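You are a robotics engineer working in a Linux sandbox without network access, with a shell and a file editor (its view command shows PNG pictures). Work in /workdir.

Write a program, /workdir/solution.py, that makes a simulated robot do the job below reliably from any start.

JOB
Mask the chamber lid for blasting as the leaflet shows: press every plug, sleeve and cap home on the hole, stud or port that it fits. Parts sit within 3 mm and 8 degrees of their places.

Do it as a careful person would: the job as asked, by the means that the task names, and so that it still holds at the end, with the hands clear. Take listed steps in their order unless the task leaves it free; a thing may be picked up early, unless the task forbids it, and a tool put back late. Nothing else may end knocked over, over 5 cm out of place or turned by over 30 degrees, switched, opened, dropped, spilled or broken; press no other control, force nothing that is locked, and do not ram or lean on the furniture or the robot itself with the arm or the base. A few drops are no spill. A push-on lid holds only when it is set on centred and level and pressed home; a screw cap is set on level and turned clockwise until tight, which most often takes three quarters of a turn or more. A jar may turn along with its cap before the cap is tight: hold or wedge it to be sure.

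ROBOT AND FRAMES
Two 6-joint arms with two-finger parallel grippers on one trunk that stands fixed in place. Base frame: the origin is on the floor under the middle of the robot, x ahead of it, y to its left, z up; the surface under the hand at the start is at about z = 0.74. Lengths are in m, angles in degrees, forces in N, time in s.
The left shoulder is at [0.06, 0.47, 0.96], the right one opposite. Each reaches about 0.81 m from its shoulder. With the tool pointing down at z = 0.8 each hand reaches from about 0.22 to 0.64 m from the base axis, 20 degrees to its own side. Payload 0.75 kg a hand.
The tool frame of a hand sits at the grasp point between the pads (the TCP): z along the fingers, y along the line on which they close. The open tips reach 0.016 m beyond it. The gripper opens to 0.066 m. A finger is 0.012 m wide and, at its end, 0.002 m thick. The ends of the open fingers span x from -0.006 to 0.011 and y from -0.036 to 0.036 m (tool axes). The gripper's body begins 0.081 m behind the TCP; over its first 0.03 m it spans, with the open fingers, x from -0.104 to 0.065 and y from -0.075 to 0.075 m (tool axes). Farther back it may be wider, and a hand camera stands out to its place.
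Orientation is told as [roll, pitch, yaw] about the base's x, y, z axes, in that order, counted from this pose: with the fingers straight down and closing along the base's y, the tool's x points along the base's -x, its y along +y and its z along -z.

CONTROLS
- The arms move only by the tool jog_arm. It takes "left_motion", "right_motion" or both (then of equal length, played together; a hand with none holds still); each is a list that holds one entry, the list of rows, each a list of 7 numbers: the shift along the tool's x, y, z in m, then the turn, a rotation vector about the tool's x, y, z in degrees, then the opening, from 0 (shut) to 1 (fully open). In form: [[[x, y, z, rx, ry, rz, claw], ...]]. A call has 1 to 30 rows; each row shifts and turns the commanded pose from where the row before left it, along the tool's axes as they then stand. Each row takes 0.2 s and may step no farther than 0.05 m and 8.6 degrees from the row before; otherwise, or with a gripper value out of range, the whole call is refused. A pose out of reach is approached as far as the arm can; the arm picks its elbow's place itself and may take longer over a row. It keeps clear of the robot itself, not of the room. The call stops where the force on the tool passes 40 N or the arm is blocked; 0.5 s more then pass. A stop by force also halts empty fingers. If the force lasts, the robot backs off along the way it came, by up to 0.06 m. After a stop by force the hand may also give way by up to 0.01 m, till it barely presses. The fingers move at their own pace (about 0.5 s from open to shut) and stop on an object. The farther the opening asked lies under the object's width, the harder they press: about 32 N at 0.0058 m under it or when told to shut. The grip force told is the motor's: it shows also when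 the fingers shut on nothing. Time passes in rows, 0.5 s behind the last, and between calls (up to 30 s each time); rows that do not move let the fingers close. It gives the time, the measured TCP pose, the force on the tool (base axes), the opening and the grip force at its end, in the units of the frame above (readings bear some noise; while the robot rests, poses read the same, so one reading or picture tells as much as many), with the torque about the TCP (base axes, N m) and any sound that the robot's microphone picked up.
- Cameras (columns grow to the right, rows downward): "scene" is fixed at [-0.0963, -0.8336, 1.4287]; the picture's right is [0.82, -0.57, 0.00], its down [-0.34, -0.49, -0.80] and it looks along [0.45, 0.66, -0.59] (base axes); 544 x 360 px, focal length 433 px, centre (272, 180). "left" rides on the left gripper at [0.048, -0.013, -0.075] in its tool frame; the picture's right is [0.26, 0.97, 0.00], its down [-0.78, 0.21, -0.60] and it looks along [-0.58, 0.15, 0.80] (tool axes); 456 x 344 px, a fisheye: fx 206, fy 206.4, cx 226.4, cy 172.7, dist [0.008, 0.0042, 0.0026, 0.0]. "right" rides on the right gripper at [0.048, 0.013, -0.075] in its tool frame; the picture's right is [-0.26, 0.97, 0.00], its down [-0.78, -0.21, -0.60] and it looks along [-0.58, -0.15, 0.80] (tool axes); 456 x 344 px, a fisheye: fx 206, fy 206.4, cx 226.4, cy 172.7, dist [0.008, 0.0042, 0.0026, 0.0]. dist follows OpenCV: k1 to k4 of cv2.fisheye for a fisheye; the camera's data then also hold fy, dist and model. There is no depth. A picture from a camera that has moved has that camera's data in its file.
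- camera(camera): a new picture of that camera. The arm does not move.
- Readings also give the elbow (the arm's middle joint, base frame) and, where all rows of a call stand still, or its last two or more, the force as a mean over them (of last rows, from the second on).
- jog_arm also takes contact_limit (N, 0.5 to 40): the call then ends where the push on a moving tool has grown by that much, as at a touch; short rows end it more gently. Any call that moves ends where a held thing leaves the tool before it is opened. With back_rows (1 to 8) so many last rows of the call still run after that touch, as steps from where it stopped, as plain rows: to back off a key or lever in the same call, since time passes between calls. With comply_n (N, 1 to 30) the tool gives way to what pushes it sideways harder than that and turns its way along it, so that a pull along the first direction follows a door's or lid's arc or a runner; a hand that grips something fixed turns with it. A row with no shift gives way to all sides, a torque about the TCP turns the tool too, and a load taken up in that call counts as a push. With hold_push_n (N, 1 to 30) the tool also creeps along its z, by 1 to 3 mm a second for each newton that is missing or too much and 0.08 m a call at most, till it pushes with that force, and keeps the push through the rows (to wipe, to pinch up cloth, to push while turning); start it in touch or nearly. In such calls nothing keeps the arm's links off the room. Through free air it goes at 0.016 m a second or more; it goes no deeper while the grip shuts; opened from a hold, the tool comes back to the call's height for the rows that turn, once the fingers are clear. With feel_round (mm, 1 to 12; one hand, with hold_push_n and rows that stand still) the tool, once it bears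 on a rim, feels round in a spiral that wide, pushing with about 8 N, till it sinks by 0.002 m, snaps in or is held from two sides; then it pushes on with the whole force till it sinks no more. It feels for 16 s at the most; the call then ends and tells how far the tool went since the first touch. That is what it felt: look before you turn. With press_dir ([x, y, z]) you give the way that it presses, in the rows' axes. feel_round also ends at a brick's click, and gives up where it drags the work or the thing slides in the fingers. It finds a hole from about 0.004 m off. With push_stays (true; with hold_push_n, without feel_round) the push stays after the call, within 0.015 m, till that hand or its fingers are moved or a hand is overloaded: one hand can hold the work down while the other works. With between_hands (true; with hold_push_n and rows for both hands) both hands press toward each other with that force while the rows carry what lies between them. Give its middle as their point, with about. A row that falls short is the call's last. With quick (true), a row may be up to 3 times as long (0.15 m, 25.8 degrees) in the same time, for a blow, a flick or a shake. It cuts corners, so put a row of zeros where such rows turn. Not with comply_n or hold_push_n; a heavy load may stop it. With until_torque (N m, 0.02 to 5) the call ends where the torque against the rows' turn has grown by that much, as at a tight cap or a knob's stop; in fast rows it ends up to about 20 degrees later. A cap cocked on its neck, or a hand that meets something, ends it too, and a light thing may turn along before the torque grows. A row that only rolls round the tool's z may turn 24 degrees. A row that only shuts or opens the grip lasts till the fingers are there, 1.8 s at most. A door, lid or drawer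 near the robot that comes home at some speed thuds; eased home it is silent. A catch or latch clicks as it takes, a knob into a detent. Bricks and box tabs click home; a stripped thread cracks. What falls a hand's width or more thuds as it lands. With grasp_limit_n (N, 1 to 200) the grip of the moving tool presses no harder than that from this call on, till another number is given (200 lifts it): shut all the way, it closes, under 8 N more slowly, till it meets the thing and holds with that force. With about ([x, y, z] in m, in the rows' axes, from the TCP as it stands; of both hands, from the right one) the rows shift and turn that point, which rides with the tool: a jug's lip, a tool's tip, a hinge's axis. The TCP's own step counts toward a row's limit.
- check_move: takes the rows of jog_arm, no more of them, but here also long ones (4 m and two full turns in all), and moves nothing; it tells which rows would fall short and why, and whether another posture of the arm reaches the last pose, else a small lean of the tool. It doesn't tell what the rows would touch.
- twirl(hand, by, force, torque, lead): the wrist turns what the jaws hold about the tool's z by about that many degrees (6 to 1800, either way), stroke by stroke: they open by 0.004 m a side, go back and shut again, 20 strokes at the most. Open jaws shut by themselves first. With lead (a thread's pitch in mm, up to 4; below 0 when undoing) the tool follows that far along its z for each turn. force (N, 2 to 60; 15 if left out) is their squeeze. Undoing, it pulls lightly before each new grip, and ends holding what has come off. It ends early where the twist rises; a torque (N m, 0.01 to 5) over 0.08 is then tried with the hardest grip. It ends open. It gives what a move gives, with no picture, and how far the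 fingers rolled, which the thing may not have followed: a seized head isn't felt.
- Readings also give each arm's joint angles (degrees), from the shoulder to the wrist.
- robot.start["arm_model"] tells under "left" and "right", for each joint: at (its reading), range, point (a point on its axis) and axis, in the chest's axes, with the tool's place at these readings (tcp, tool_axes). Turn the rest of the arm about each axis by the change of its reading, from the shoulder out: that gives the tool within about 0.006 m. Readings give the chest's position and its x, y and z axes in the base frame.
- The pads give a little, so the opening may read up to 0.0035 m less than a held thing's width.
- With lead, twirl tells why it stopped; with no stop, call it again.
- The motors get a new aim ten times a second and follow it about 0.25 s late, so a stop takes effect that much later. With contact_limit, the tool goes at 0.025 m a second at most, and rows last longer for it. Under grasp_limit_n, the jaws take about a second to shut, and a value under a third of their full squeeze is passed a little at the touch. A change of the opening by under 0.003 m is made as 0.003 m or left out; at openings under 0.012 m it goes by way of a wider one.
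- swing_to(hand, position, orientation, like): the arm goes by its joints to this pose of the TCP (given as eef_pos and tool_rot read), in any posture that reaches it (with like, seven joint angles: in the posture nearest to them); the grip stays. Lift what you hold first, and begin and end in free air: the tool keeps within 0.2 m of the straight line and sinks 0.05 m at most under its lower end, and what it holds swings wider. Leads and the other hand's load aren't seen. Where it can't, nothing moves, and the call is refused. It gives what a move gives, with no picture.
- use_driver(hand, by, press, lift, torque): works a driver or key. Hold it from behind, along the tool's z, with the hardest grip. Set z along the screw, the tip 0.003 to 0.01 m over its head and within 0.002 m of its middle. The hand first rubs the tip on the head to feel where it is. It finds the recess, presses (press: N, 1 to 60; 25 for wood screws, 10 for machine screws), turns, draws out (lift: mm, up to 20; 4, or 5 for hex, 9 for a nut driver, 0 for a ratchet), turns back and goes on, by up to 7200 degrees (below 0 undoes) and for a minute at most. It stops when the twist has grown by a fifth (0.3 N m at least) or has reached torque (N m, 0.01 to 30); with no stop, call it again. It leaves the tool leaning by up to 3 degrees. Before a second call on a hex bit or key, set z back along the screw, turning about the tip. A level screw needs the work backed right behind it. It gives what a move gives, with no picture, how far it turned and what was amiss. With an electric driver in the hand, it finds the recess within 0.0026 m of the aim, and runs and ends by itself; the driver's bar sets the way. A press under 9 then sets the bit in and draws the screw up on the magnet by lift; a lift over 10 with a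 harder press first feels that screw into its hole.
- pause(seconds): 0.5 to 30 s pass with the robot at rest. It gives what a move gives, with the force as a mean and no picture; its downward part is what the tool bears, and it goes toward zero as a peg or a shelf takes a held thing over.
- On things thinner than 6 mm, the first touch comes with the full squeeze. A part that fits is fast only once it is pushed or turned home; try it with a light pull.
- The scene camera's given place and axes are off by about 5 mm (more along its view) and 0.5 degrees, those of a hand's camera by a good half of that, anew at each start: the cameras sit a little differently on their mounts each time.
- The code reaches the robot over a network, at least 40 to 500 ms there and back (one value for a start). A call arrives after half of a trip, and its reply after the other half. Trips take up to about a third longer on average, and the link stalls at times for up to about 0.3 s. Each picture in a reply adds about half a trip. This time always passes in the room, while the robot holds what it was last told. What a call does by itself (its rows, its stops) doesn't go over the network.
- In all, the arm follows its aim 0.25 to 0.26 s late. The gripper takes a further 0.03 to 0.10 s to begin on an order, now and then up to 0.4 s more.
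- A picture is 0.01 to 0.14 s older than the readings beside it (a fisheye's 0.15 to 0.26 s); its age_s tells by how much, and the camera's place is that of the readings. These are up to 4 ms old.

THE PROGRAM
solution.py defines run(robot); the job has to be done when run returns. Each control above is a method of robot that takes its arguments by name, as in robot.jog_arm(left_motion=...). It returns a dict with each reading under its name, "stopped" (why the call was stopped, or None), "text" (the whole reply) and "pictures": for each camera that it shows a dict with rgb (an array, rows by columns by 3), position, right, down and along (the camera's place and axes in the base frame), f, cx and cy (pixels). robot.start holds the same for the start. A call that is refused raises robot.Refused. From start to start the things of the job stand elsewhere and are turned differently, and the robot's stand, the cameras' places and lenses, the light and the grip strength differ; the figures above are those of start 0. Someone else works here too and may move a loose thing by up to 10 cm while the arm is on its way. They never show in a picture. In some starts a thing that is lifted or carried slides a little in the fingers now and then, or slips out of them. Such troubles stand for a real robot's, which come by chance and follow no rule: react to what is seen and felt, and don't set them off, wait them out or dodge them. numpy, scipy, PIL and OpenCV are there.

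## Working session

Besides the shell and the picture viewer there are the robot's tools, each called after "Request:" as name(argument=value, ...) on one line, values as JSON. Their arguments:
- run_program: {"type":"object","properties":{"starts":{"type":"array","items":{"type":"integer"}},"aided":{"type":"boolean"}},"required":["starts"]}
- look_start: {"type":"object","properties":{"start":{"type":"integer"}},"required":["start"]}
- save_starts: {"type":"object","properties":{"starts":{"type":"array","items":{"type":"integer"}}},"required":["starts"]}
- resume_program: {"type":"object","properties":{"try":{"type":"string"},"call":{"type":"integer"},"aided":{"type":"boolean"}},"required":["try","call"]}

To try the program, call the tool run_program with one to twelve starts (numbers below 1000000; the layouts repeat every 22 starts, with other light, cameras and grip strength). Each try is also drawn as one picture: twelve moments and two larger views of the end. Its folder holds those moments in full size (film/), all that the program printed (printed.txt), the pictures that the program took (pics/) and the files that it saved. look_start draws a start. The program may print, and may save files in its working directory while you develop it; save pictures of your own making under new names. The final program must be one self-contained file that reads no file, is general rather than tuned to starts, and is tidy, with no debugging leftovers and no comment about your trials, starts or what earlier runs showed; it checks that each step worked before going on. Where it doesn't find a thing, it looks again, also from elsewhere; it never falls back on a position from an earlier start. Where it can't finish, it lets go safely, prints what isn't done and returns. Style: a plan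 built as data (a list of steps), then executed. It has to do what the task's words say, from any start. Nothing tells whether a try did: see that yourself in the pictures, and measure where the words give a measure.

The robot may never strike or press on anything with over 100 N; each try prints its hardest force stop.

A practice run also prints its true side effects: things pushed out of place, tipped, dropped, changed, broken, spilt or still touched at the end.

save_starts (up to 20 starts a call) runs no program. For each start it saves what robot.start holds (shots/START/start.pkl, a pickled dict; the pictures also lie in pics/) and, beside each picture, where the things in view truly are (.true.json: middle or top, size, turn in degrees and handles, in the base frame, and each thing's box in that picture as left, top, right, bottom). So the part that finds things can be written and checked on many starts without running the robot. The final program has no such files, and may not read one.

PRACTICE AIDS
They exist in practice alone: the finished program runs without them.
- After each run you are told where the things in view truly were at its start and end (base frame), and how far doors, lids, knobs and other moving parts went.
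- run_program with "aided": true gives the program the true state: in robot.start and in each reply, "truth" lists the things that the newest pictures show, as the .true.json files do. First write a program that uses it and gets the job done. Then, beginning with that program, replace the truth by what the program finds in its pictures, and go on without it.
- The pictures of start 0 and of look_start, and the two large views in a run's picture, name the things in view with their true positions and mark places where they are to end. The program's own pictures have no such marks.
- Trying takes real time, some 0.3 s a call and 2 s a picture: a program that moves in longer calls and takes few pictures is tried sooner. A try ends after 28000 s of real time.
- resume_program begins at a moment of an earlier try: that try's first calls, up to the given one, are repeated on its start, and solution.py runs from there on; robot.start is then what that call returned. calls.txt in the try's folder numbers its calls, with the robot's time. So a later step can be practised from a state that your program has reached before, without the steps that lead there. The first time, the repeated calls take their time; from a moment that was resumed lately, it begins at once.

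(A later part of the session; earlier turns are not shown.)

View /workdir/tmp/a.png

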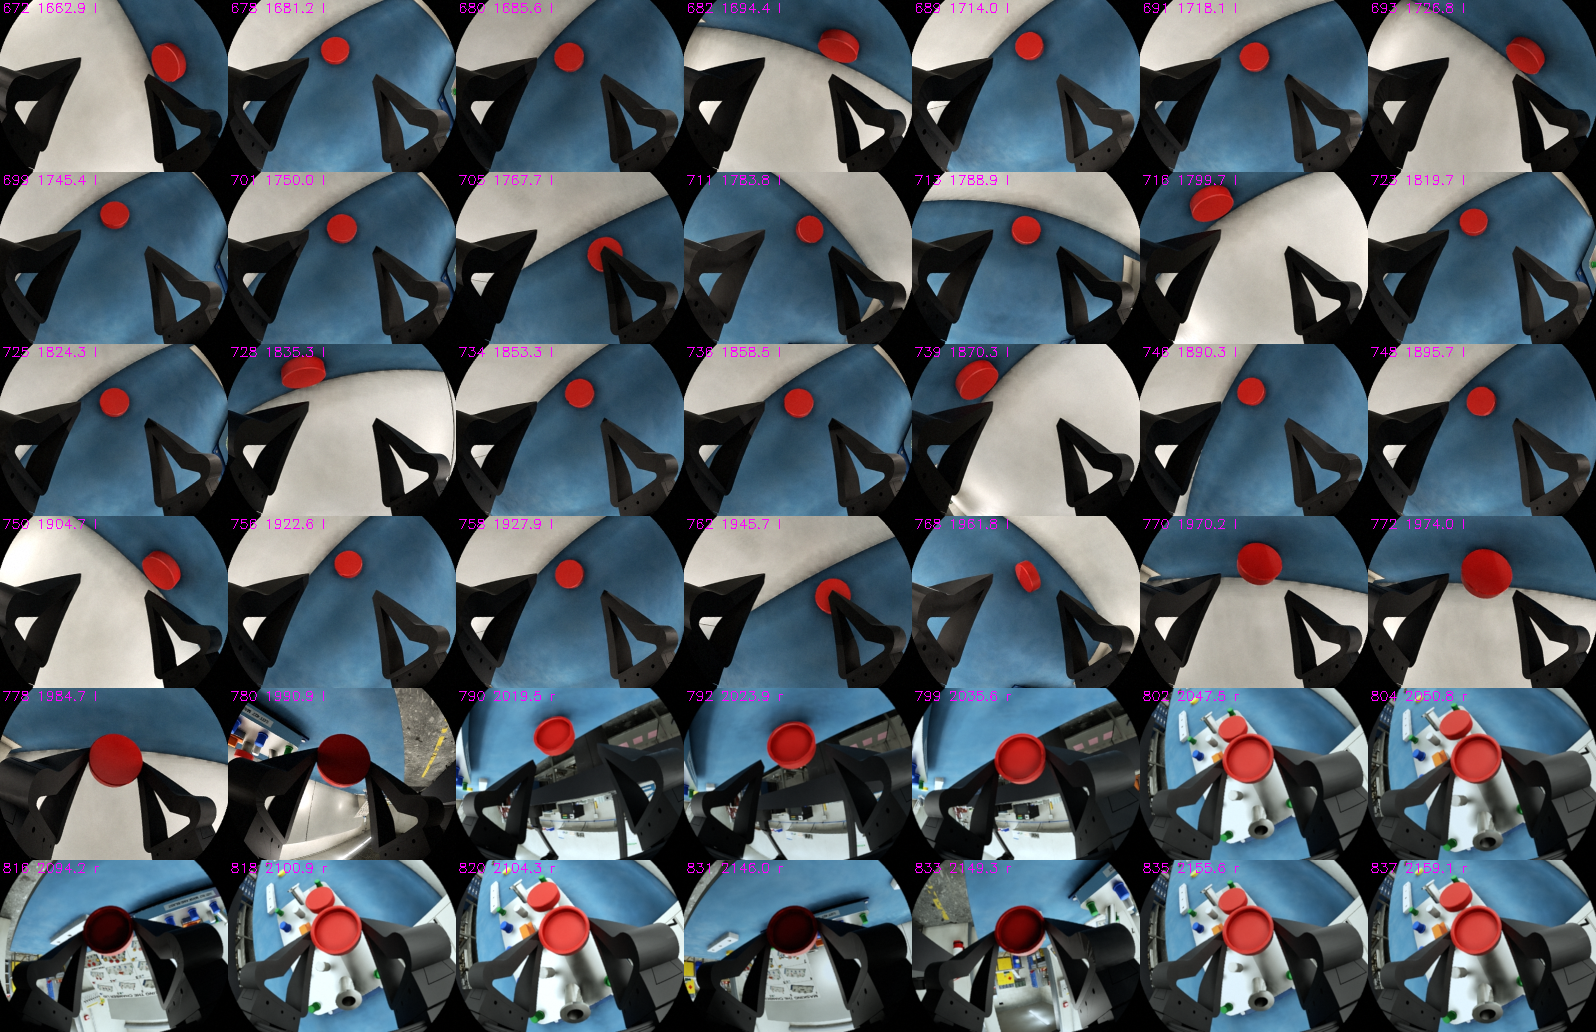

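```bash
cd /workdir && cat src/80_job.py && wc -l src/*.py
```

```text
# ---------------------------------------------------------------- the job

SKEWS = (0, -12, 12, -24, 24)
FAIR_ROUTE, POOR_ROUTE, FAIR_GRIP = 6.0, 14.0, 6.0
TRIES_PER_STEP = 16
# Besides a step that did not work, a picture that shows too little may leave a fit without a solution.
MISHAPS = (Trouble, ValueError, cv2.error)


class Job(Hands):
    """The steps of the plan."""

    troubled = False

    def station_of(self, part):
        if part.hole:
            return Station(part.kind, part.pose, part.hole)
        return Station(part.kind, part.pose, skews=(0,) if part.kind in (SLOT_PLUG, *CAPS) else SKEWS)

    def bench_stops(self, kind):
        """Stations on free mat where a part can be laid or stood for a new grip."""
        stops = []
        for place, (rank, rest) in itertools.product(self.world.free_spots(), enumerate(kind.rests[:2])):
            turns = (0,) if kind.round and rest[1] % 180 == 0 else range(0, 360, 30)
            stops += [Station(kind, kind.resting(rest, turn * DEG, place), cost=0.5 + rank * kind.round)
                      for turn in turns]
        return stops

    def best_route(self, seat):
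        """The part that is easiest to bring to this seat, the hops for that, and their cost."""
        world, kind = self.world, seat.kind
        taken = [part.hole for part in world.parts]
        goal = Station(kind, world.lid @ seat.home, seat)
        stops = [Station(kind, world.lid @ hole.home, hole) for hole in world.seats
                 if hole.takes(kind) and hole.kind is not kind and not hole.filled and hole not in taken]
        starts = {part: self.station_of(part) for part in world.loose(kind)}
        whims = min(max(self.setbacks - 1, 0), 4) * (self.chance.random((len(SIDES), len(grips_for(kind).costs))) - 0.3)
        for more_stops in (list, lambda: self.bench_stops(kind)):
            stops += more_stops()
            options = [(part, *find_route(self.arms, world.space(part), start, goal, stops, whims))
                       for part, start in starts.items()]
            part, route, cost = min(options, key=lambda option: min(option[2], 99) + option[0].failures
                                    - 3 * (option[0].hole is not None))
            if cost < FAIR_ROUTE:
                break
        return part, route, cost

    def fetch(self, part):
        """Moves a part that lies awkwardly to free mat, or first a neighbour that is in the way."""
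        world = self.world
        picture = self.view_from_above(part.middle)
        pictures = [picture] if picture and self.in_sight(part, picture) else []
        if pictures:
            self.refit(part, pictures)
        cost, side, tool, opening = rough_grip(self.arms, world.space(part), part)
        others = [other for other in world.parts if 0 < np.linalg.norm(other.middle - part.middle) < 0.12]
        if cost > FAIR_GRIP and others:
            bare = Space([BENCH, *world.fixtures()])
            bare_cost, bare_side, bare_tool, bare_opening = rough_grip(self.arms, bare, part)
            if bare_cost < FAIR_GRIP:
                q = joints_for(bare_side, bare_tool[None])
                part = min(others, key=lambda other: Space(piece_solids(other.kind, other.pose))
                           .arm_gap(bare_side, q, bare_opening, ROOMY)[0])
                pictures, (cost, side, tool, opening) = [], rough_grip(self.arms, world.space(part), part)
        if cost > FAIR_GRIP and not part.hole and (side is None or self.setbacks % 3 < 2):
            _, rake_side, tools = best_rake(self.arms, world.space(part), part,
                                            lambda: self.setbacks * self.chance.random())
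            if rake_side:
                return self.rake(part, rake_side, tools)
        if side is None:
            raise Trouble(f"a {part.kind.name} can't be got at")
        part.tried += (tool,)
        arm = self.take(part, side, tool, opening, pictures)
        part.tried = ()
        self.put_aside(arm)

    def advance(self, seat):
        """Takes one part one hop nearer to being home on this seat."""
        world, kind = self.world, seat.kind
        for part in world.parts:
            if part.hole is seat:
                part.failures += 1
                if part.kind is kind and part.failures % 4:
                    self.thumb(part)
                else:
                    self.fetch(part)
                return
        if not world.loose(kind) or (world.lacks(kind) and not self.vain_searches):
            return self.search(kind)
        for part in world.parts:
            if world.has_fallen_on_lid(part) and part.failures < 4:
                part.failures += 1
                return self.fetch(part)
        for part in world.loose(kind) if kind is SLEEVE else ():
            if part.usual and not part.hollow:
                self.check_ends(part)
            if not part.hollow:
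                return self.fetch(part)
        part, route, cost = self.best_route(seat)
        part.failures += 1
        if cost > POOR_ROUTE or part.propped or part.failures % 3 == 0:
            return self.fetch(part)
        hop = route[0]
        arm = self.take(part, hop.side, hop.pose @ hop.grip, hop.opening)
        if abs(arm.opening + MM - hop.width) > 3.5 * MM:
            raise Trouble(f"a {kind.name} is askew in the hand")
        centred = inverse(hop.grip)
        offset = apply(arm.load.held, kind.hold * EZ) - apply(centred, kind.hold * EZ)
        arm.load.held = shifted(centred, offset * [1, 0, 1])
        self.measure_load(arm)
        if hop.target.seat:
            self.insert(arm, hop.target)
        else:
            self.put_down(arm, self.placing(arm, hop.target) @ inverse(arm.load.held))
        part.failures = 0

    def recover(self):
        """After a trouble: lifts and empties the hands, and looks again wherever a part is in doubt."""
        world, places = self.world, []
        for arm in self.arms.values():
            if arm.load and arm.opening < EMPTY:
                arm.load = None
                places.append(np.r_[arm.pose[:2, 3], BENCH_Z])
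            if arm.room(world.space(), arm.q[None])[0] < ROOMY:
                self.rise(arm)
            if arm.load:
                self.put_aside(arm)
        for place in places + [part.middle for part in world.parts if np.isinf(part.distance)][:1]:
            self.review(place)

    def persist(self, action):
        """Repeats an action till it tells that all is done, recovering from troubles on the way."""
        self.setbacks = 0
        for _ in range(TRIES_PER_STEP):
            try:
                if self.troubled:
                    self.recover()
                self.troubled = False
                if action():
                    return
            except MISHAPS:
                self.troubled = True
                self.setbacks += 1

    def awkward(self):
        """A part that no hand gets a good grip on once those before it are on the lid, or None."""
        world = self.world
        for part in world.parts:
            seats = [replace(seat, filled=KINDS.index(seat.kind) <= KINDS.index(part.kind)) for seat in world.seats]
            space = Space([BENCH, *world.fixtures(), *lid_solids(world.lid, seats)])
            station, grips = self.station_of(part), grips_for(part.kind)
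            cost = min((station.holds(arm, space, grips)[0] + grips.costs).min() for arm in self.arms.values())
            if cost > FAIR_GRIP and rough_grip(self.arms, space, part)[0] > FAIR_GRIP / 2:
                return part

    def gather(self):
        """Brings out the parts that lie awkwardly while the lid is still bare."""
        self.persist(lambda: self.setbacks > 5 or (part := self.awkward()) is None or self.fetch(part))

    def mask(self, name):
        seat = next(seat for seat in self.world.seats if seat.name == name)
        self.vain_searches = 0
        self.persist(lambda: seat.filled or self.vain_searches > 1 or self.advance(seat))
        self.persist(self.press_loosened)

    def press_loosened(self):
        """Presses the parts in doubt once more, and those round each place where a hand may have loosened one."""
        world = self.world
        filled = [seat for seat in world.seats if seat.filled]
        for arm in self.arms.values():
            while arm.upsets:
                place = apply(inverse(world.lid), arm.upsets.pop())
                distances = [Space(piece_solids(seat.kind, seat.home)).distance(place) for seat in filled]
                for nearest in np.argsort(distances)[:4]:
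                    filled[nearest].upset = True
        for seat in filled:
            if seat.upset:
                part, seat.filled, seat.upset = world.part_on(seat), False, False
                world.parts.append(part)
                if abs(self.thumb(part)) < 2.8 * MM and not seat.filled:
                    world.parts.remove(part)
                    seat.filled = True
        return True

    def look_over(self):
        """Looks over each half of the lid for parts that don't show on their seats."""
        world = self.world
        for sense in (1, -1):
            picture = self.view_from_above(apply(world.lid, [0, sense * 0.06, 0.02]))
            for seat in world.seats:
                if picture and seat.filled and sense * seat.home[1, 3] >= 0:
                    seat.upset |= self.is_off_seat(world.part_on(seat), copy.deepcopy(picture), 0.22)
        return True

    def inspect(self):
        self.persist(self.look_over)
        self.persist(self.press_loosened)

    def park(self):
        """Empties the hands and draws them back from the work."""
        self.troubled |= any(arm.load for arm in self.arms.values())
        self.persist(lambda: all(arm.parked for arm in [self.use(side) for side in SIDES]))


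# The seats stand in the leaflet's order, and come up a second time in case one is still bare.
MASKING = [("mask", seat.name) for seat in lid_seats()]
PLAN = [("survey",), ("gather",), *MASKING, ("inspect",), *MASKING]


def run(robot):
    job = Job(robot)
    try:
        for step, *details in PLAN:
            getattr(job, step)(*details)
    except (*MISHAPS, robot.Refused) as trouble:
        print(f"Gave up: {trouble}")
    job.park()
    bare = [seat.name for seat in job.world.seats if not seat.filled]
    print("Not masked: " + ", ".join(bare) if bare else "The lid is masked.")
   141 src/10_geometry.py
   188 src/20_picture.py
   222 src/25_parts.py
   173 src/30_lid.py
   150 src/38_space.py
   270 src/40_arm.py
   308 src/45_world.py
   256 src/50_planner.py
   210 src/60_survey.py
   364 src/70_hands.py
   221 src/80_job.py
  2503 total
```

```bash
cd /workdir && cat src/60_survey.py
```

```text
# ---------------------------------------------------------------- looking round

class Trouble(Exception):
    """A step did not work."""


class Lookout:
    """Moves the hands' cameras round the bench and keeps the world up to date."""

    def __init__(self, robot):
        self.robot = robot
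        self.chance = np.random.default_rng(0)
        self.vain_searches = 0
        self.pictures = [Picture(data, (0.5 if name == "scene" else 4) * DEG)
                         for name, data in robot.start["pictures"].items()]
        lid = find_lid(self.pictures)
        self.world = World(lid, find_leaflet(self.pictures, lid))
        self.arms = {side: Arm(robot, side, self.world.calibration) for side in SIDES}

    def use(self, side):
        """Parks the other arm and gives this one."""
        for arm in self.arms.values():
            if arm.side != side and not arm.parked:
                arm.go(PARKED, self.world.space())
        return self.arms[side]

    def view(self, target, distances, dislike, sides=SIDES):
        """Takes a picture of a point from the viewpoint that is least awkward and least disliked."""
        space, options = self.world.space(), []
        for side, (rank, distance) in itertools.product(sides, enumerate(distances)):
            arm = self.arms[side]
            q, ways, costs = arm.viewpoints(space, target, distance)
            costs += rank + dislike(q, ways) + 0.15 * np.linalg.norm(q - arm.q, axis=1)
            options += [(costs[k], side, q[k]) for k in np.argsort(costs)[:3]]
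        for _, side, q in sorted(options, key=lambda option: option[0])[:4]:
            arm = self.use(side)
            arm.claw = 1.0
            if arm.go(q, space, still=1):
                return arm, arm.look()
        return None, None

    def slantness(self, q, ways):
        """A dislike of slant views, a little different each time."""
        return 3 * (1 - ways[:, 2]) + 0.6 * self.chance.random(len(q))

    def calibrate(self, side):
        """Looks at the lid in postures as different as may be, which shows how the arm truly stands."""
        postures, misses, taken = [], [], 0

        def sameness(q, ways):
            apart = [np.linalg.norm((q - other)[:, 3:] * [1, 1.5, 0.5], axis=1) for other in postures]
            return 4 * np.exp(-np.min(apart, 0) / (40 * DEG)) if apart else 3 * (1 - ways[:, 2])

        for _ in range(12):
            distances = (0.19, 0.24, 0.3, 0.36) if taken else (0.26, 0.32, 0.38)
            arm, picture = self.view(self.world.lid[:3, 3], distances, sameness, [side])
            if arm is None:
                break
            postures.append(arm.q)
            if self.world.read_lid(arm, picture) is not None:
                self.pictures.append(picture)
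                self.take_bearings()
                taken += 1
            elif not self.world.calibration.views:
                misses.append(picture)
                self.world.calibration.restart(find_lid(self.pictures + misses))
            if taken == 6:
                break
        if taken < 3:
            raise Trouble(f"the {side} hand's camera does not find the lid")

    def take_bearings(self):
        """Places the hands' pictures by the newest calibration, and finds the leaflet anew in them."""
        for picture in self.pictures[3:]:
            picture.pose = self.world.calibration.camera(*picture.taken)
        self.world.leaflet = find_leaflet(self.pictures, self.world.lid)

    def sweep(self, side=None):
        """Yields new pictures of those parts of the bench that the pictures so far show badly."""
        world, given_up = self.world, []
        grid = apply(world.lid, [(x, y, 8 * MM - LID_HEIGHT) for x in np.arange(-0.24, 0.25, 0.03)
                                 for y in np.arange(-0.51, 0.52, 0.03)])
        fixtures = Space(world.fixtures())
        grid = grid[(fixtures.distance(grid) > 8 * MM) & (grid[:, 0] > 0.22) & (grid[:, 0] < 0.76)]
        grid = grid[~fixtures.blocks(grid + 0.4 * EZ, grid)]
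        if side:
            grid = grid[(grid[:, 1] - world.lid[1, 3] / 2) * np.sign(SHOULDER[side][1]) > 0]
        while True:
            unseen = np.ones(len(grid), bool)
            for picture in self.pictures:
                around = picture.project(grid[:, None] + circle(0.02, 4))
                unseen &= ~((picture.range_to(grid) < 0.33) & picture.shows(around).all(1) & (picture.doubt < DEG)
                            & ~fixtures.blocks(picture.pose[:3, 3], grid, 4 * MM))
            for place in given_up:
                unseen &= np.linalg.norm(grid - place, axis=1) > 0.08
            if unseen.sum() < 3:
                return
            left = grid[unseen]
            target = left[np.exp(-((left[:, None] - left) ** 2).sum(2) / 0.12 ** 2).sum(1).argmax()]
            given_up.append(target)
            arm, picture = self.view(target, (0.22, 0.29), self.slantness, [side] if side else SIDES)
            if arm:
                self.pictures.append(picture)
                yield picture

    def survey(self):
        for side in SIDES:
            self.calibrate(side)
            list(self.sweep(side))
        list(self.sweep())
        self.world.calibration.pin()
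        self.world.read_fixtures(self.pictures)
        del self.pictures[:3]
        while self.pictures:
            self.world.read_parts(self.pictures.pop(0))

    def view_from_above(self, place):
        return self.view(place, (0.18, 0.23, 0.29), self.slantness)[1]

    def review(self, place):
        """Looks at a place afresh, and forgets the doubtful parts that don't show there."""
        picture = self.view_from_above(place)
        if picture:
            self.world.read_parts(picture)
            self.world.read_strays(picture)
        self.world.parts = [part for part in self.world.parts if np.isfinite(part.distance)]

    def search(self, kind):
        """Looks for one more part of this kind on the lid and over the whole bench."""
        world, known, self.pictures = self.world, len(self.world.loose(kind)), []
        places = apply(world.lid, [0.07 * EY, -0.07 * EY])
        for picture in filter(None, itertools.chain(map(self.view_from_above, places), self.sweep())):
            world.read_parts(picture)
            world.read_strays(picture)
            if len(world.loose(kind)) > known:
                return
        if kind is SLEEVE:
            world.read_sleeve_on_lid(list(filter(None, map(self.view_from_above, np.linspace(*places, 8)))))
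        if len(world.loose(kind)) <= known:
            self.vain_searches += 1
            raise Trouble(f"a {kind.name} is nowhere to be seen")

    def check_ends(self, sleeve):
        """Looks at a lying sleeve's ends in turn till it is clear which of them is open."""
        for sense in (1, -1, 1, -1):
            if abs(sleeve.hollow) > 1.5:
                break
            inward = sense * sleeve.pose[:3, 2]
            _, picture = self.view(sleeve.middle, (0.14, 0.18),
                                   lambda q, ways: 8 * (1 + ways @ inward) + self.chance.random(len(q)))
            if not picture or not self.in_sight(sleeve, picture):
                continue
            self.refit(sleeve, [picture])
            for sign, end in ((1, sleeve.pose), (-1, sleeve.pose @ SLEEVE.end_for_end)):
                darkness = bore_darkness(picture, end)
                hidden = self.world.space(sleeve).blocks(picture.pose[:3, 3], end[:3, 3], 2 * MM)
                if darkness is not None and not hidden:
                    sleeve.hollow += sign * (2 if darkness > 0.22 else -1 if darkness < 0.08 else 0)
        if sleeve.hollow < 0:
            sleeve.pose, sleeve.hollow = sleeve.pose @ SLEEVE.end_for_end, -sleeve.hollow

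    def in_sight(self, part, picture):
        """Masks what stands before a part in a picture; tells whether enough of the part stands out in it."""
        if part.kind is SLEEVE and part.middle[2] > self.world.lid[2, 3]:
            return False
        kind = part.kind.proud if part.hole else part.kind
        picture.screen(Space(self.world.things(part)), apply(part.pose, kind.middle), np.linalg.norm(kind.half))
        return picture.shows(picture.project(apply(part.pose, kind.points))).mean() > 0.4

    def is_off_seat(self, part, picture, least_cover=0.45):
        """Whether a picture shows that a part is no longer on the seat that it was left on."""
        poses = [part.pose @ frame(None, height * MM * EZ) for height in (1, 4, 7)]
        return (self.in_sight(part, picture)
                and max(score for score, _ in cover(picture, part.kind.proud, poses, 1.5 * MM)) < least_cover)

    def refit(self, part, pictures):
        """Measures a part anew in close pictures; gives the turn about the upright and the shift that this makes.

        Where the first picture has shown it, a later one that shows it badly, in the hand's shadow, changes nothing.
        """
        kind = part.kind.proud if part.hole else part.kind
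        guesses, middle = [part.pose], apply(part.pose, kind.middle)
        if len(pictures) == 1:
            (_, centre), = cover(pictures[0], kind, guesses, 10 * MM)
            guesses.append(shifted(part.pose, pictures[0].on_level(centre, middle[2]) - middle))
        spreads = [spread_about(part.pose, frame(None, middle), (tilt, tilt, 10), (5, 5, rise))
                   for tilt, rise in ((1.5, 1), (8, 5) if part.propped else (1.5, 0.1))]
        fits = [fit_part(pictures, kind, *start, (7, 5, 3, 2, 2)) for start in itertools.product(guesses, spreads)]
        leeway = (30 if part.propped else 7) * MM
        pose, share = max(fits, key=lambda fit: fit[1] - ((apply(fit[0], kind.middle) - middle)[2] / leeway) ** 2)
        if share < 0.5 or cover(pictures[-1], kind, [pose], 0)[0][0] < 0.4:
            if len(pictures) > 1:
                return np.eye(4)
            part.distance, part.hole = np.inf, None
            raise Trouble(f"a {kind.name} is not as it was seen")
        change = spun(EZ, rotvec(pose[:3, :3] @ part.pose[:3, :3].T)[2])
        change = shifted(change, apply(pose, kind.hold * EZ) - apply(change @ part.pose, kind.hold * EZ))
        part.pose = pose if part.propped else change @ part.pose
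        if part.kind in CAPS and abs(part.pose[2, 2]) > 0.95 and len(pictures) == 1:
            self.check_side(part, pictures[0])
        return change

    def check_side(self, cap, picture):
        """Makes sure which side of a flat-lying cap is up."""
        shadow = lip_shadow(picture, cap.kind, cap.middle)
        if shadow is not None and (shadow > 0.32 if cap.usual else shadow < 0.2):
            cap.pose = cap.pose @ cap.kind.end_for_end
            raise Trouble(f"a {cap.kind.name} lies the other way up")
```

```bash
cd /workdir && cat src/70_hands.py
```

```text
# ---------------------------------------------------------------- handling the parts

PADS = frame(None, [PAD_MIDDLE, 0, 11 * MM])
EMPTY = 3 * MM
WELL_IN = 3.2 * MM
# Pushes: a force, and the radius of the circles that the hand makes meanwhile.
FEELING = ((6, 0), (5, 1.5 * MM), (6, 2.5 * MM), (11, 1.2 * MM), (6, 3.5 * MM))
PUSHES_IN_GRIP = ((9, 0), (13, 0), (16, 0), (14, 1 * MM))
PUSHES_ON_TOP = ((10, 0), (16, 0), (21, 0), (25, 0), (28, 0), (22, 1 * MM), (30, 0), (33, 0))


@dataclass
class Load:
    """A part in the hand. `held` is its frame in the tool's, `stance` the tool's rotation when it took it."""
    part: Part
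    held: np.ndarray
    stance: np.ndarray

    @property
    def skin(self):
        (x, y, z), (dx, dy, dz) = self.part.kind.middle, self.part.kind.half
        return apply(self.held, skin(np.array([[z + s * dz, x - dx, x + dx, y - dy, y + dy] for s in (1, -1)])))


def releases(arm):
    """The openings at which an arm leaves its load, on the bench and at a seat."""
    return openings_for(arm.load.part.kind, inverse(arm.load.held), arm.opening + 1.2 * MM)


def depth_in(home, arm):
    """How far the load is in its seat, going by the arm's joints; at most 0 where it is too far aside for that."""
    kind = arm.load.part.kind
    x, y, z = apply(inverse(home) @ arm.pose @ arm.load.held, kind.tip) - kind.tip
    depth = kind.entry - z
    return depth if np.hypot(x, y) < 2.5 * MM + depth / 4 else min(depth, 0)


def lengthwise(up, across):
    """A tolerance for `Arm.settle` that is this tight across a direction, and three times as wide along it."""
    return (np.eye(3) - 0.7 * np.outer(up, up)) / across


def fit_held(picture, kind, tool, held):
    """Fits a part between the pads, near `held` or else wherever it may have slid; gives its frame in the tool's."""
    pads, guess = tool @ PADS, tool @ held
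    fits = [fit_part([picture], kind, guess, spread_about(guess, pads, (2, 6, 2), (1.5, 0.4, 1.5)))]
    if fits[0][1] < 0.75:
        poses = pads @ spun(EY, np.arange(-60, 61, 10) * DEG) @ inverse(pads) @ guess
        for pose, centre in best_covers(picture, kind, poses, 10 * MM):
            middle = apply(pose, kind.middle)
            slid = picture.pose[:3, 3] + picture.ray(centre) * picture.range_to(middle) - middle
            pose = shifted(pose, slid - (slid @ tool[:3, 1]) * tool[:3, 1])
            pose, share = fit_part([picture], kind, pose, spread_about(pose, pads, (4, 8, 4), (4, 0.6, 4)))
            fits.append((pose, share - 0.05))
    pose, share = max(fits, key=lambda fit: fit[1])
    return inverse(tool) @ pose, share


class Hands(Lookout):
    """Picks parts up, puts them down and presses them home. `setbacks` counts the troubles in the present step."""

    setbacks = 0

    def travel(self, arm, tool, without=None):
        if not arm.go(arm.joints(tool), self.world.space(without), still=1):
            raise Trouble("the hand did not get there")

    def rise(self, arm, up=EZ):
        """Lifts the hand clear of what it was at, if need be by the shoulder alone; lets go of what holds it back."""
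        start = arm.pose
        arm.slide(hover_over(start, up), still=1)
        for _ in range(3):
            if (arm.pose - start)[:3, 3] @ up > 0.7 * HOVER:
                return
            arm.follow([arm.q - 2.5 * DEG * np.eye(6)[1]], 1, False)
        if arm.load:
            arm.load.part.pose, arm.load.part.distance = arm.pose @ arm.load.held, np.inf
            self.let_go(arm, arm.opening + JAW_SLACK)
        raise Trouble("the hand does not come clear")

    def approach(self, arm, part, tool, opening, pictures):
        """Brings the hand, by sight, to this frame that is given for the part as it was last seen.

        The jaws come with at least the given opening, and a wider one where there is room for it.
        """
        world = self.world

        def gap(width):
            return world.space(part).arm_gap(arm.side, joints_for(arm.side, tool[None]), width, SNUG)[0]

        widths = np.minimum(opening + np.array([9, 6, 3, 0]) * MM, FULL_OPENING)
        opening = next((width for width in widths if gap(width) > gap(opening) - 0.2 * MM), opening)
        arm.claw = opening / FULL_OPENING
        self.travel(arm, hover_over(tool, EZ))
        for height in (15 * MM, 0):
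            picture = arm.look()
            if height:
                world.read_lid(arm, picture)
                distance, part.distance = part.distance, 0.0
                world.read_parts(picture)
                part.distance = distance
            if self.in_sight(part, picture):
                pictures = [*pictures, picture]
                change = self.refit(part, pictures)
                turn, shift = rotvec(change[:3, :3]), (change @ tool - tool)[:3, 3]
                if np.linalg.norm(turn) > 14 * DEG or np.linalg.norm(shift) > 14 * MM:
                    raise Trouble(f"a {part.kind.name} has moved")
                tool = change @ tool
            if not np.isfinite(joints_for(arm.side, tool)).all() or gap(opening) < -4.5 * MM:
                raise Trouble(f"there is no room at a {part.kind.name}")
            through = arm.slide(shifted(tool, height * EZ), still=1)
            if not through or (arm.force[2] > 12 and (arm.pose - tool)[2, 3] > height + 4 * MM):
                raise Trouble(f"the hand did not get down to a {part.kind.name}")
            arm.settle(shifted(tool, height * EZ), PADS[:3, 3], lengthwise(EZ, 2.5 * MM) if height else np.eye(3) / MM)

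    def take(self, part, side, tool, opening, pictures=()):
        """Picks a part up. `tool` is the tool's frame for that as the part was last seen."""
        world, arm = self.world, self.use(side)
        fallen = world.has_fallen_on_lid(part)
        arm.upsets += [part.middle] * fallen
        self.approach(arm, part, tool, opening, pictures)
        closed, up = arm.pose, part.pose[:3, 2] if part.hole else EZ
        arm.set_jaws(0)
        if arm.opening < EMPTY:
            arm.set_jaws(opening)
            part.distance, part.hole = np.inf, None
            raise Trouble(f"the jaws missed a {part.kind.name}")
        if fallen or (part.hole and part.hole.kind is part.kind):
            self.draw_out(arm, up)
        arm.load = Load(part, inverse(closed) @ part.pose, closed[:3, :3])
        world.parts = [other for other in world.parts if other is not part]
        part.hole, part.propped = None, False
        self.rise(arm, up)
        self.check_hold(arm)
        return arm

    def rake(self, part, side, tools):
        """Rakes a part along the bench with one fingertip, and looks where it has got to."""
        arm, before = self.use(side), part.middle
        arm.upsets += [before] * self.world.has_fallen_on_lid(part)
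        arm.claw = 1.0
        self.travel(arm, hover_over(tools[0], EZ))
        self.world.read_lid(arm, arm.look())
        part.distance = np.inf
        arm.slide(shifted(tools[0], 6 * MM * EZ))
        if arm.slide(tools[0], False, 1):
            arm.drag(tools, 2.5)
        self.rise(arm)
        self.review(before + (tools[-1] - tools[0])[:3, 3] / 2)
        if any(np.linalg.norm(other.middle - before) < 5 * MM for other in self.world.loose(part.kind)):
            raise Trouble(f"a {part.kind.name} did not budge")

    def draw_out(self, arm, up):
        """Eases a part that may be stuck or caught off the lid."""
        start, opening = arm.pose, arm.opening
        for force in (6, 11, 16, 19):
            arm.bear(PADS[:3, 3], -force * up, 1 * MM)
            if (arm.pose - start)[:3, 3] @ up > 8 * MM and arm.opening > EMPTY:
                return
        arm.relax()
        arm.set_jaws(opening + JAW_SLACK)
        raise Trouble("a part is stuck on the lid")

    def check_hold(self, arm):
        if arm.opening < EMPTY:
            raise Trouble(f"a {arm.load.part.kind.name} slipped out")

    def measure_load(self, arm):
        """Finds how the part sits between the pads, if need be over free mat, where it shows best."""
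        load = arm.load
        for attempt in range(3):
            self.check_hold(arm)
            picture = arm.look()
            held, share = fit_held(picture, load.part.kind, arm.pose, load.held)
            behind = picture.on_level(picture.project(apply(arm.pose @ held, load.part.kind.middle)), BENCH_Z)
            if share > 0.75 - 0.07 * attempt and (attempt or Space(self.world.things()).distance(behind) > 0.025):
                load.held = held
                return
            self.travel(arm, shifted(self.over_free_spot(arm, 3 * attempt), 0.05 * EZ))
        raise Trouble(f"a {load.part.kind.name} does not show well in the hand")

    def over_free_spot(self, arm, whim=0.0, tilts=(0,)):
        """A frame of the tool in which its load touches free mat, turned as it was taken but for one of the tilts.

        Tilts that lay the load low, and don't leave a tall one standing, are preferred.
        """
        load, spots, tools, drawbacks = arm.load, self.world.free_spots(), [], []
        points = np.vstack([apply(load.held, load.part.kind.points), *finger_skins(releases(arm)[0])])
        for tilt in tilts:
            stance = frame(load.stance) @ spun(EY, tilt * DEG)
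            middle = apply(stance @ load.held, load.part.kind.middle)
            foot = min(apply(stance, points)[:, 2].min(), apply(stance, BODY_SKINS)[..., 2].min() - 6 * MM)
            standing = load.part.kind.tall and abs((stance @ load.held)[2, 2]) > 0.75
            drawback = (middle[2] - foot) / (1.5 * MM) + (tilt / 70) ** 2 + 9 * standing
            turned_round = spun(EZ, np.arange(0, 360, 10) * DEG) @ shifted(stance, -np.r_[middle[:2], foot])
            tools += [shifted(turned_round, place) for place in spots]
            drawbacks += [drawback] * len(turned_round) * len(spots)
        tools = np.vstack(tools)
        q, above = arm.joints(tools), arm.joints(shifted(tools, 0.05 * EZ))
        good = np.flatnonzero((abs(above - q).max(1) < 45 * DEG) & (tools[:, 2, 2] < -0.3))
        if not len(good):
            raise Trouble("no free spot is within reach")
        q = q[good]
        gap = Space(self.world.things()).arm_gap(arm.side, q + arm.offsets, releases(arm)[0], ROOMY)
        costs = np.array(drawbacks)[good] + strain(q) + 6 * (1 - gap / ROOMY) ** 2
        costs += 0.3 * np.linalg.norm(q - arm.q, axis=1) + (whim + self.setbacks / 2) * self.chance.random(len(q))
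        return tools[good[costs.argmin()]]

    def put_down(self, arm, tool, sure=True):
        """Sets the load on the bench with the tool in this frame."""
        part = arm.load.part
        self.travel(arm, hover_over(tool, EZ))
        if arm.slide(shifted(tool, 5 * MM * EZ)):
            arm.slide(shifted(tool, (-0.5 if sure else 1.5) * MM * EZ), False, 1)
        self.check_hold(arm)
        part.pose, part.distance = arm.pose @ arm.load.held, 0.3 if sure else np.inf
        part.pose[2, 3] -= apply(part.pose, part.kind.points)[:, 2].min() - BENCH_Z
        self.let_go(arm, releases(arm)[0])
        self.rise(arm)

    def put_aside(self, arm):
        """Lays the load down on free mat, and looks how it has come to lie."""
        part = arm.load.part
        self.put_down(arm, self.over_free_spot(arm, tilts=(0, -55, 55, -75, 75)), sure=False)
        part.hollow = 0.0
        self.review(part.middle)

    def let_go(self, arm, opening):
        arm.relax()
        arm.set_jaws(opening)
        self.world.parts.append(arm.load.part)
        arm.load = None

    def placing(self, arm, station):
        """The part's frame in which the hand, holding it as it does, brings it best to this station."""
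        grip = Grips(inverse(arm.load.held)[None], releases(arm)[None], np.zeros(1))
        costs, frames = station.holds(arm, self.world.space(), grip, lenient=True)
        if not np.isfinite(costs[0]):
            raise Trouble(f"the {station.kind.name} sits awkwardly in the hand")
        return frames[0]

    def line_up(self, arm, station):
        """Brings the load to just above a seat's mouth, by sight; gives the part's frame when it will be home.

        Gives None if the load seems to have slid far between the pads.
        """
        world, load, kind = self.world, arm.load, station.kind
        home = self.placing(arm, station)
        on_lid = inverse(world.lid) @ home
        self.travel(arm, hover_over(home @ inverse(load.held), station.up))
        for height in (8 * MM, 2.5 * MM):
            self.check_hold(arm)
            picture = arm.look()
            if kind is not SLEEVE:
                held, share = fit_held(picture, kind, arm.pose, load.held)
                tips = np.array([apply(arm.pose @ T, kind.tip) for T in (held, load.held)])
                slid = np.linalg.norm(tips[0] - tips[1])
                if share > 0.6 and slid > 8 * MM:
                    return None
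                if share > 0.6 and (slid > 5 * MM or np.ptp(picture.project(tips), axis=0).max() > 3):
                    load.held = held
            picture.hide([apply(arm.pose @ load.held, piece) for piece in kind.pieces])
            lid = world.read_lid(arm, picture)
            home = (world.lid if lid is None else lid) @ on_lid
            tool = shifted(home @ inverse(load.held), (kind.entry + height) * station.up)
            if not arm.slide(tool, still=1):
                raise Trouble(f"the hand did not get down to the {station.seat.name}")
        tip = apply(load.held, kind.tip)
        for higher in (0, 3 * MM):
            if arm.settle(shifted(tool, higher * station.up), tip, lengthwise(station.up, 0.5 * MM)):
                break
        return home

    def enter(self, arm, home):
        """Lowers the load into or onto its seat, feeling round if need be; tells whether it found its way in."""
        load, up, snaps = arm.load, home[:3, 2], arm.snaps
        kind, tool = load.part.kind, home @ inverse(load.held)
        arm.slide(shifted(tool, (kind.entry - 5 * MM) * up), False, 1)
        for force, radius in FEELING:
            if arm.snaps == snaps and depth_in(home, arm) < WELL_IN:
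                arm.bear(apply(load.held, kind.tip), force * up, radius, apply(home, kind.tip))
        if arm.snaps > snaps:
            return True
        if depth_in(home, arm) < kind.bite:
            stopped = arm.pose
            arm.slide(shifted(stopped, 7 * MM * up), False, 1)
            return (arm.pose - stopped)[:3, 3] @ up < 2.5 * MM
        if kind.round and depth_in(home, arm) < kind.entry - 4.5 * MM:
            arm.slide(tool, False, 1)
        return True

    def press(self, arm, point, home, pushes, snaps):
        """Pushes ever harder till a snap is heard beyond this count of them, or the point has passed its home."""
        for force, radius in pushes:
            passed = apply(inverse(home) @ arm.pose, point)[2] < -(2 + 0.08 * force) * MM
            if arm.snaps > snaps or passed or not arm.bear(point, force * home[:3, 2], radius):
                break

    def insert(self, arm, station):
        """Stands the load in a seat and, if that is its own, presses it as hard as the grip allows."""
        load, seat, kind = arm.load, station.seat, station.kind
        for _ in range(3):
            home = self.line_up(arm, station)
            snaps = arm.snaps
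            if home is not None and self.enter(arm, home):
                break
            self.rise(arm, station.up)
            self.travel(arm, shifted(self.over_free_spot(arm), 0.05 * EZ))
            self.measure_load(arm)
        else:
            raise Trouble(f"the {kind.name} does not go in at the {seat.name}")
        self.check_hold(arm)
        if seat.kind is kind:
            hold = kind.hold * EZ
            self.press(arm, apply(load.held, hold), home @ frame(None, hold), PUSHES_IN_GRIP, snaps)
        load.part.pose, load.part.hole = home, seat
        self.let_go(arm, releases(arm)[1])
        self.leave_seat(arm, load.part, snaps)

    def leave_seat(self, arm, part, snaps):
        """Lifts the hand off a seat; its part is home if by then a snap has been heard beyond this count of them."""
        try:
            self.rise(arm, part.pose[:3, 2])
            arm.reset_aim()
        finally:
            if arm.snaps > snaps and part.hole.kind is part.kind:
                part.hole.filled = True
                self.world.parts.remove(part)

    def thumb(self, part):
        """Presses a part that stands in its own seat home with the shut fingertips; gives how proud it is left."""
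        world, seat, kind = self.world, part.hole, part.kind
        station, grips, options = Station(kind, world.lid @ seat.home, seat), thumbs_for(kind), []
        for side, arm in self.arms.items():
            costs, frames = station.holds(arm, world.space(part), grips, lenient=True)
            costs += grips.costs + part.failures * self.chance.random(len(costs)) + 0.8 * arm.parked
            options += zip(costs, itertools.repeat(side), grips.frames, frames)
        cost, side, grip, home = min(options, key=lambda option: option[0])
        if np.isinf(cost):
            raise Trouble(f"the {seat.name} can't be pressed on")
        arm, on_lid, point = self.use(side), inverse(world.lid) @ home, apply(inverse(grip), kind.top)
        arm.claw = 0.0
        self.travel(arm, hover_over(home @ grip, station.up))
        picture = arm.look()
        if self.is_off_seat(part, picture):
            part.distance, part.hole = np.inf, None
            raise Trouble(f"a {kind.name} does not stand on its seat")
        picture.hide([apply(part.pose, piece) for piece in kind.proud.pieces])
        lid = world.read_lid(arm, picture)
        home = (world.lid if lid is None else lid) @ on_lid
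        above = shifted(home @ grip, 11 * MM * station.up)
        arm.slide(above, still=1)
        arm.settle(above, point, lengthwise(station.up, 0.8 * MM))
        snaps, top = arm.snaps, home @ frame(None, kind.top)
        arm.slide(home @ grip, False, 1)
        self.press(arm, point, top, PUSHES_ON_TOP[:1], snaps)
        if apply(inverse(top) @ arm.pose, point)[2] < kind.entry - kind.bite + 1.5 * MM:
            self.press(arm, point, top, PUSHES_ON_TOP[1:], snaps)
        proud = apply(inverse(top) @ arm.pose, point)[2]
        arm.relax()
        self.leave_seat(arm, part, snaps)
        return proud
```

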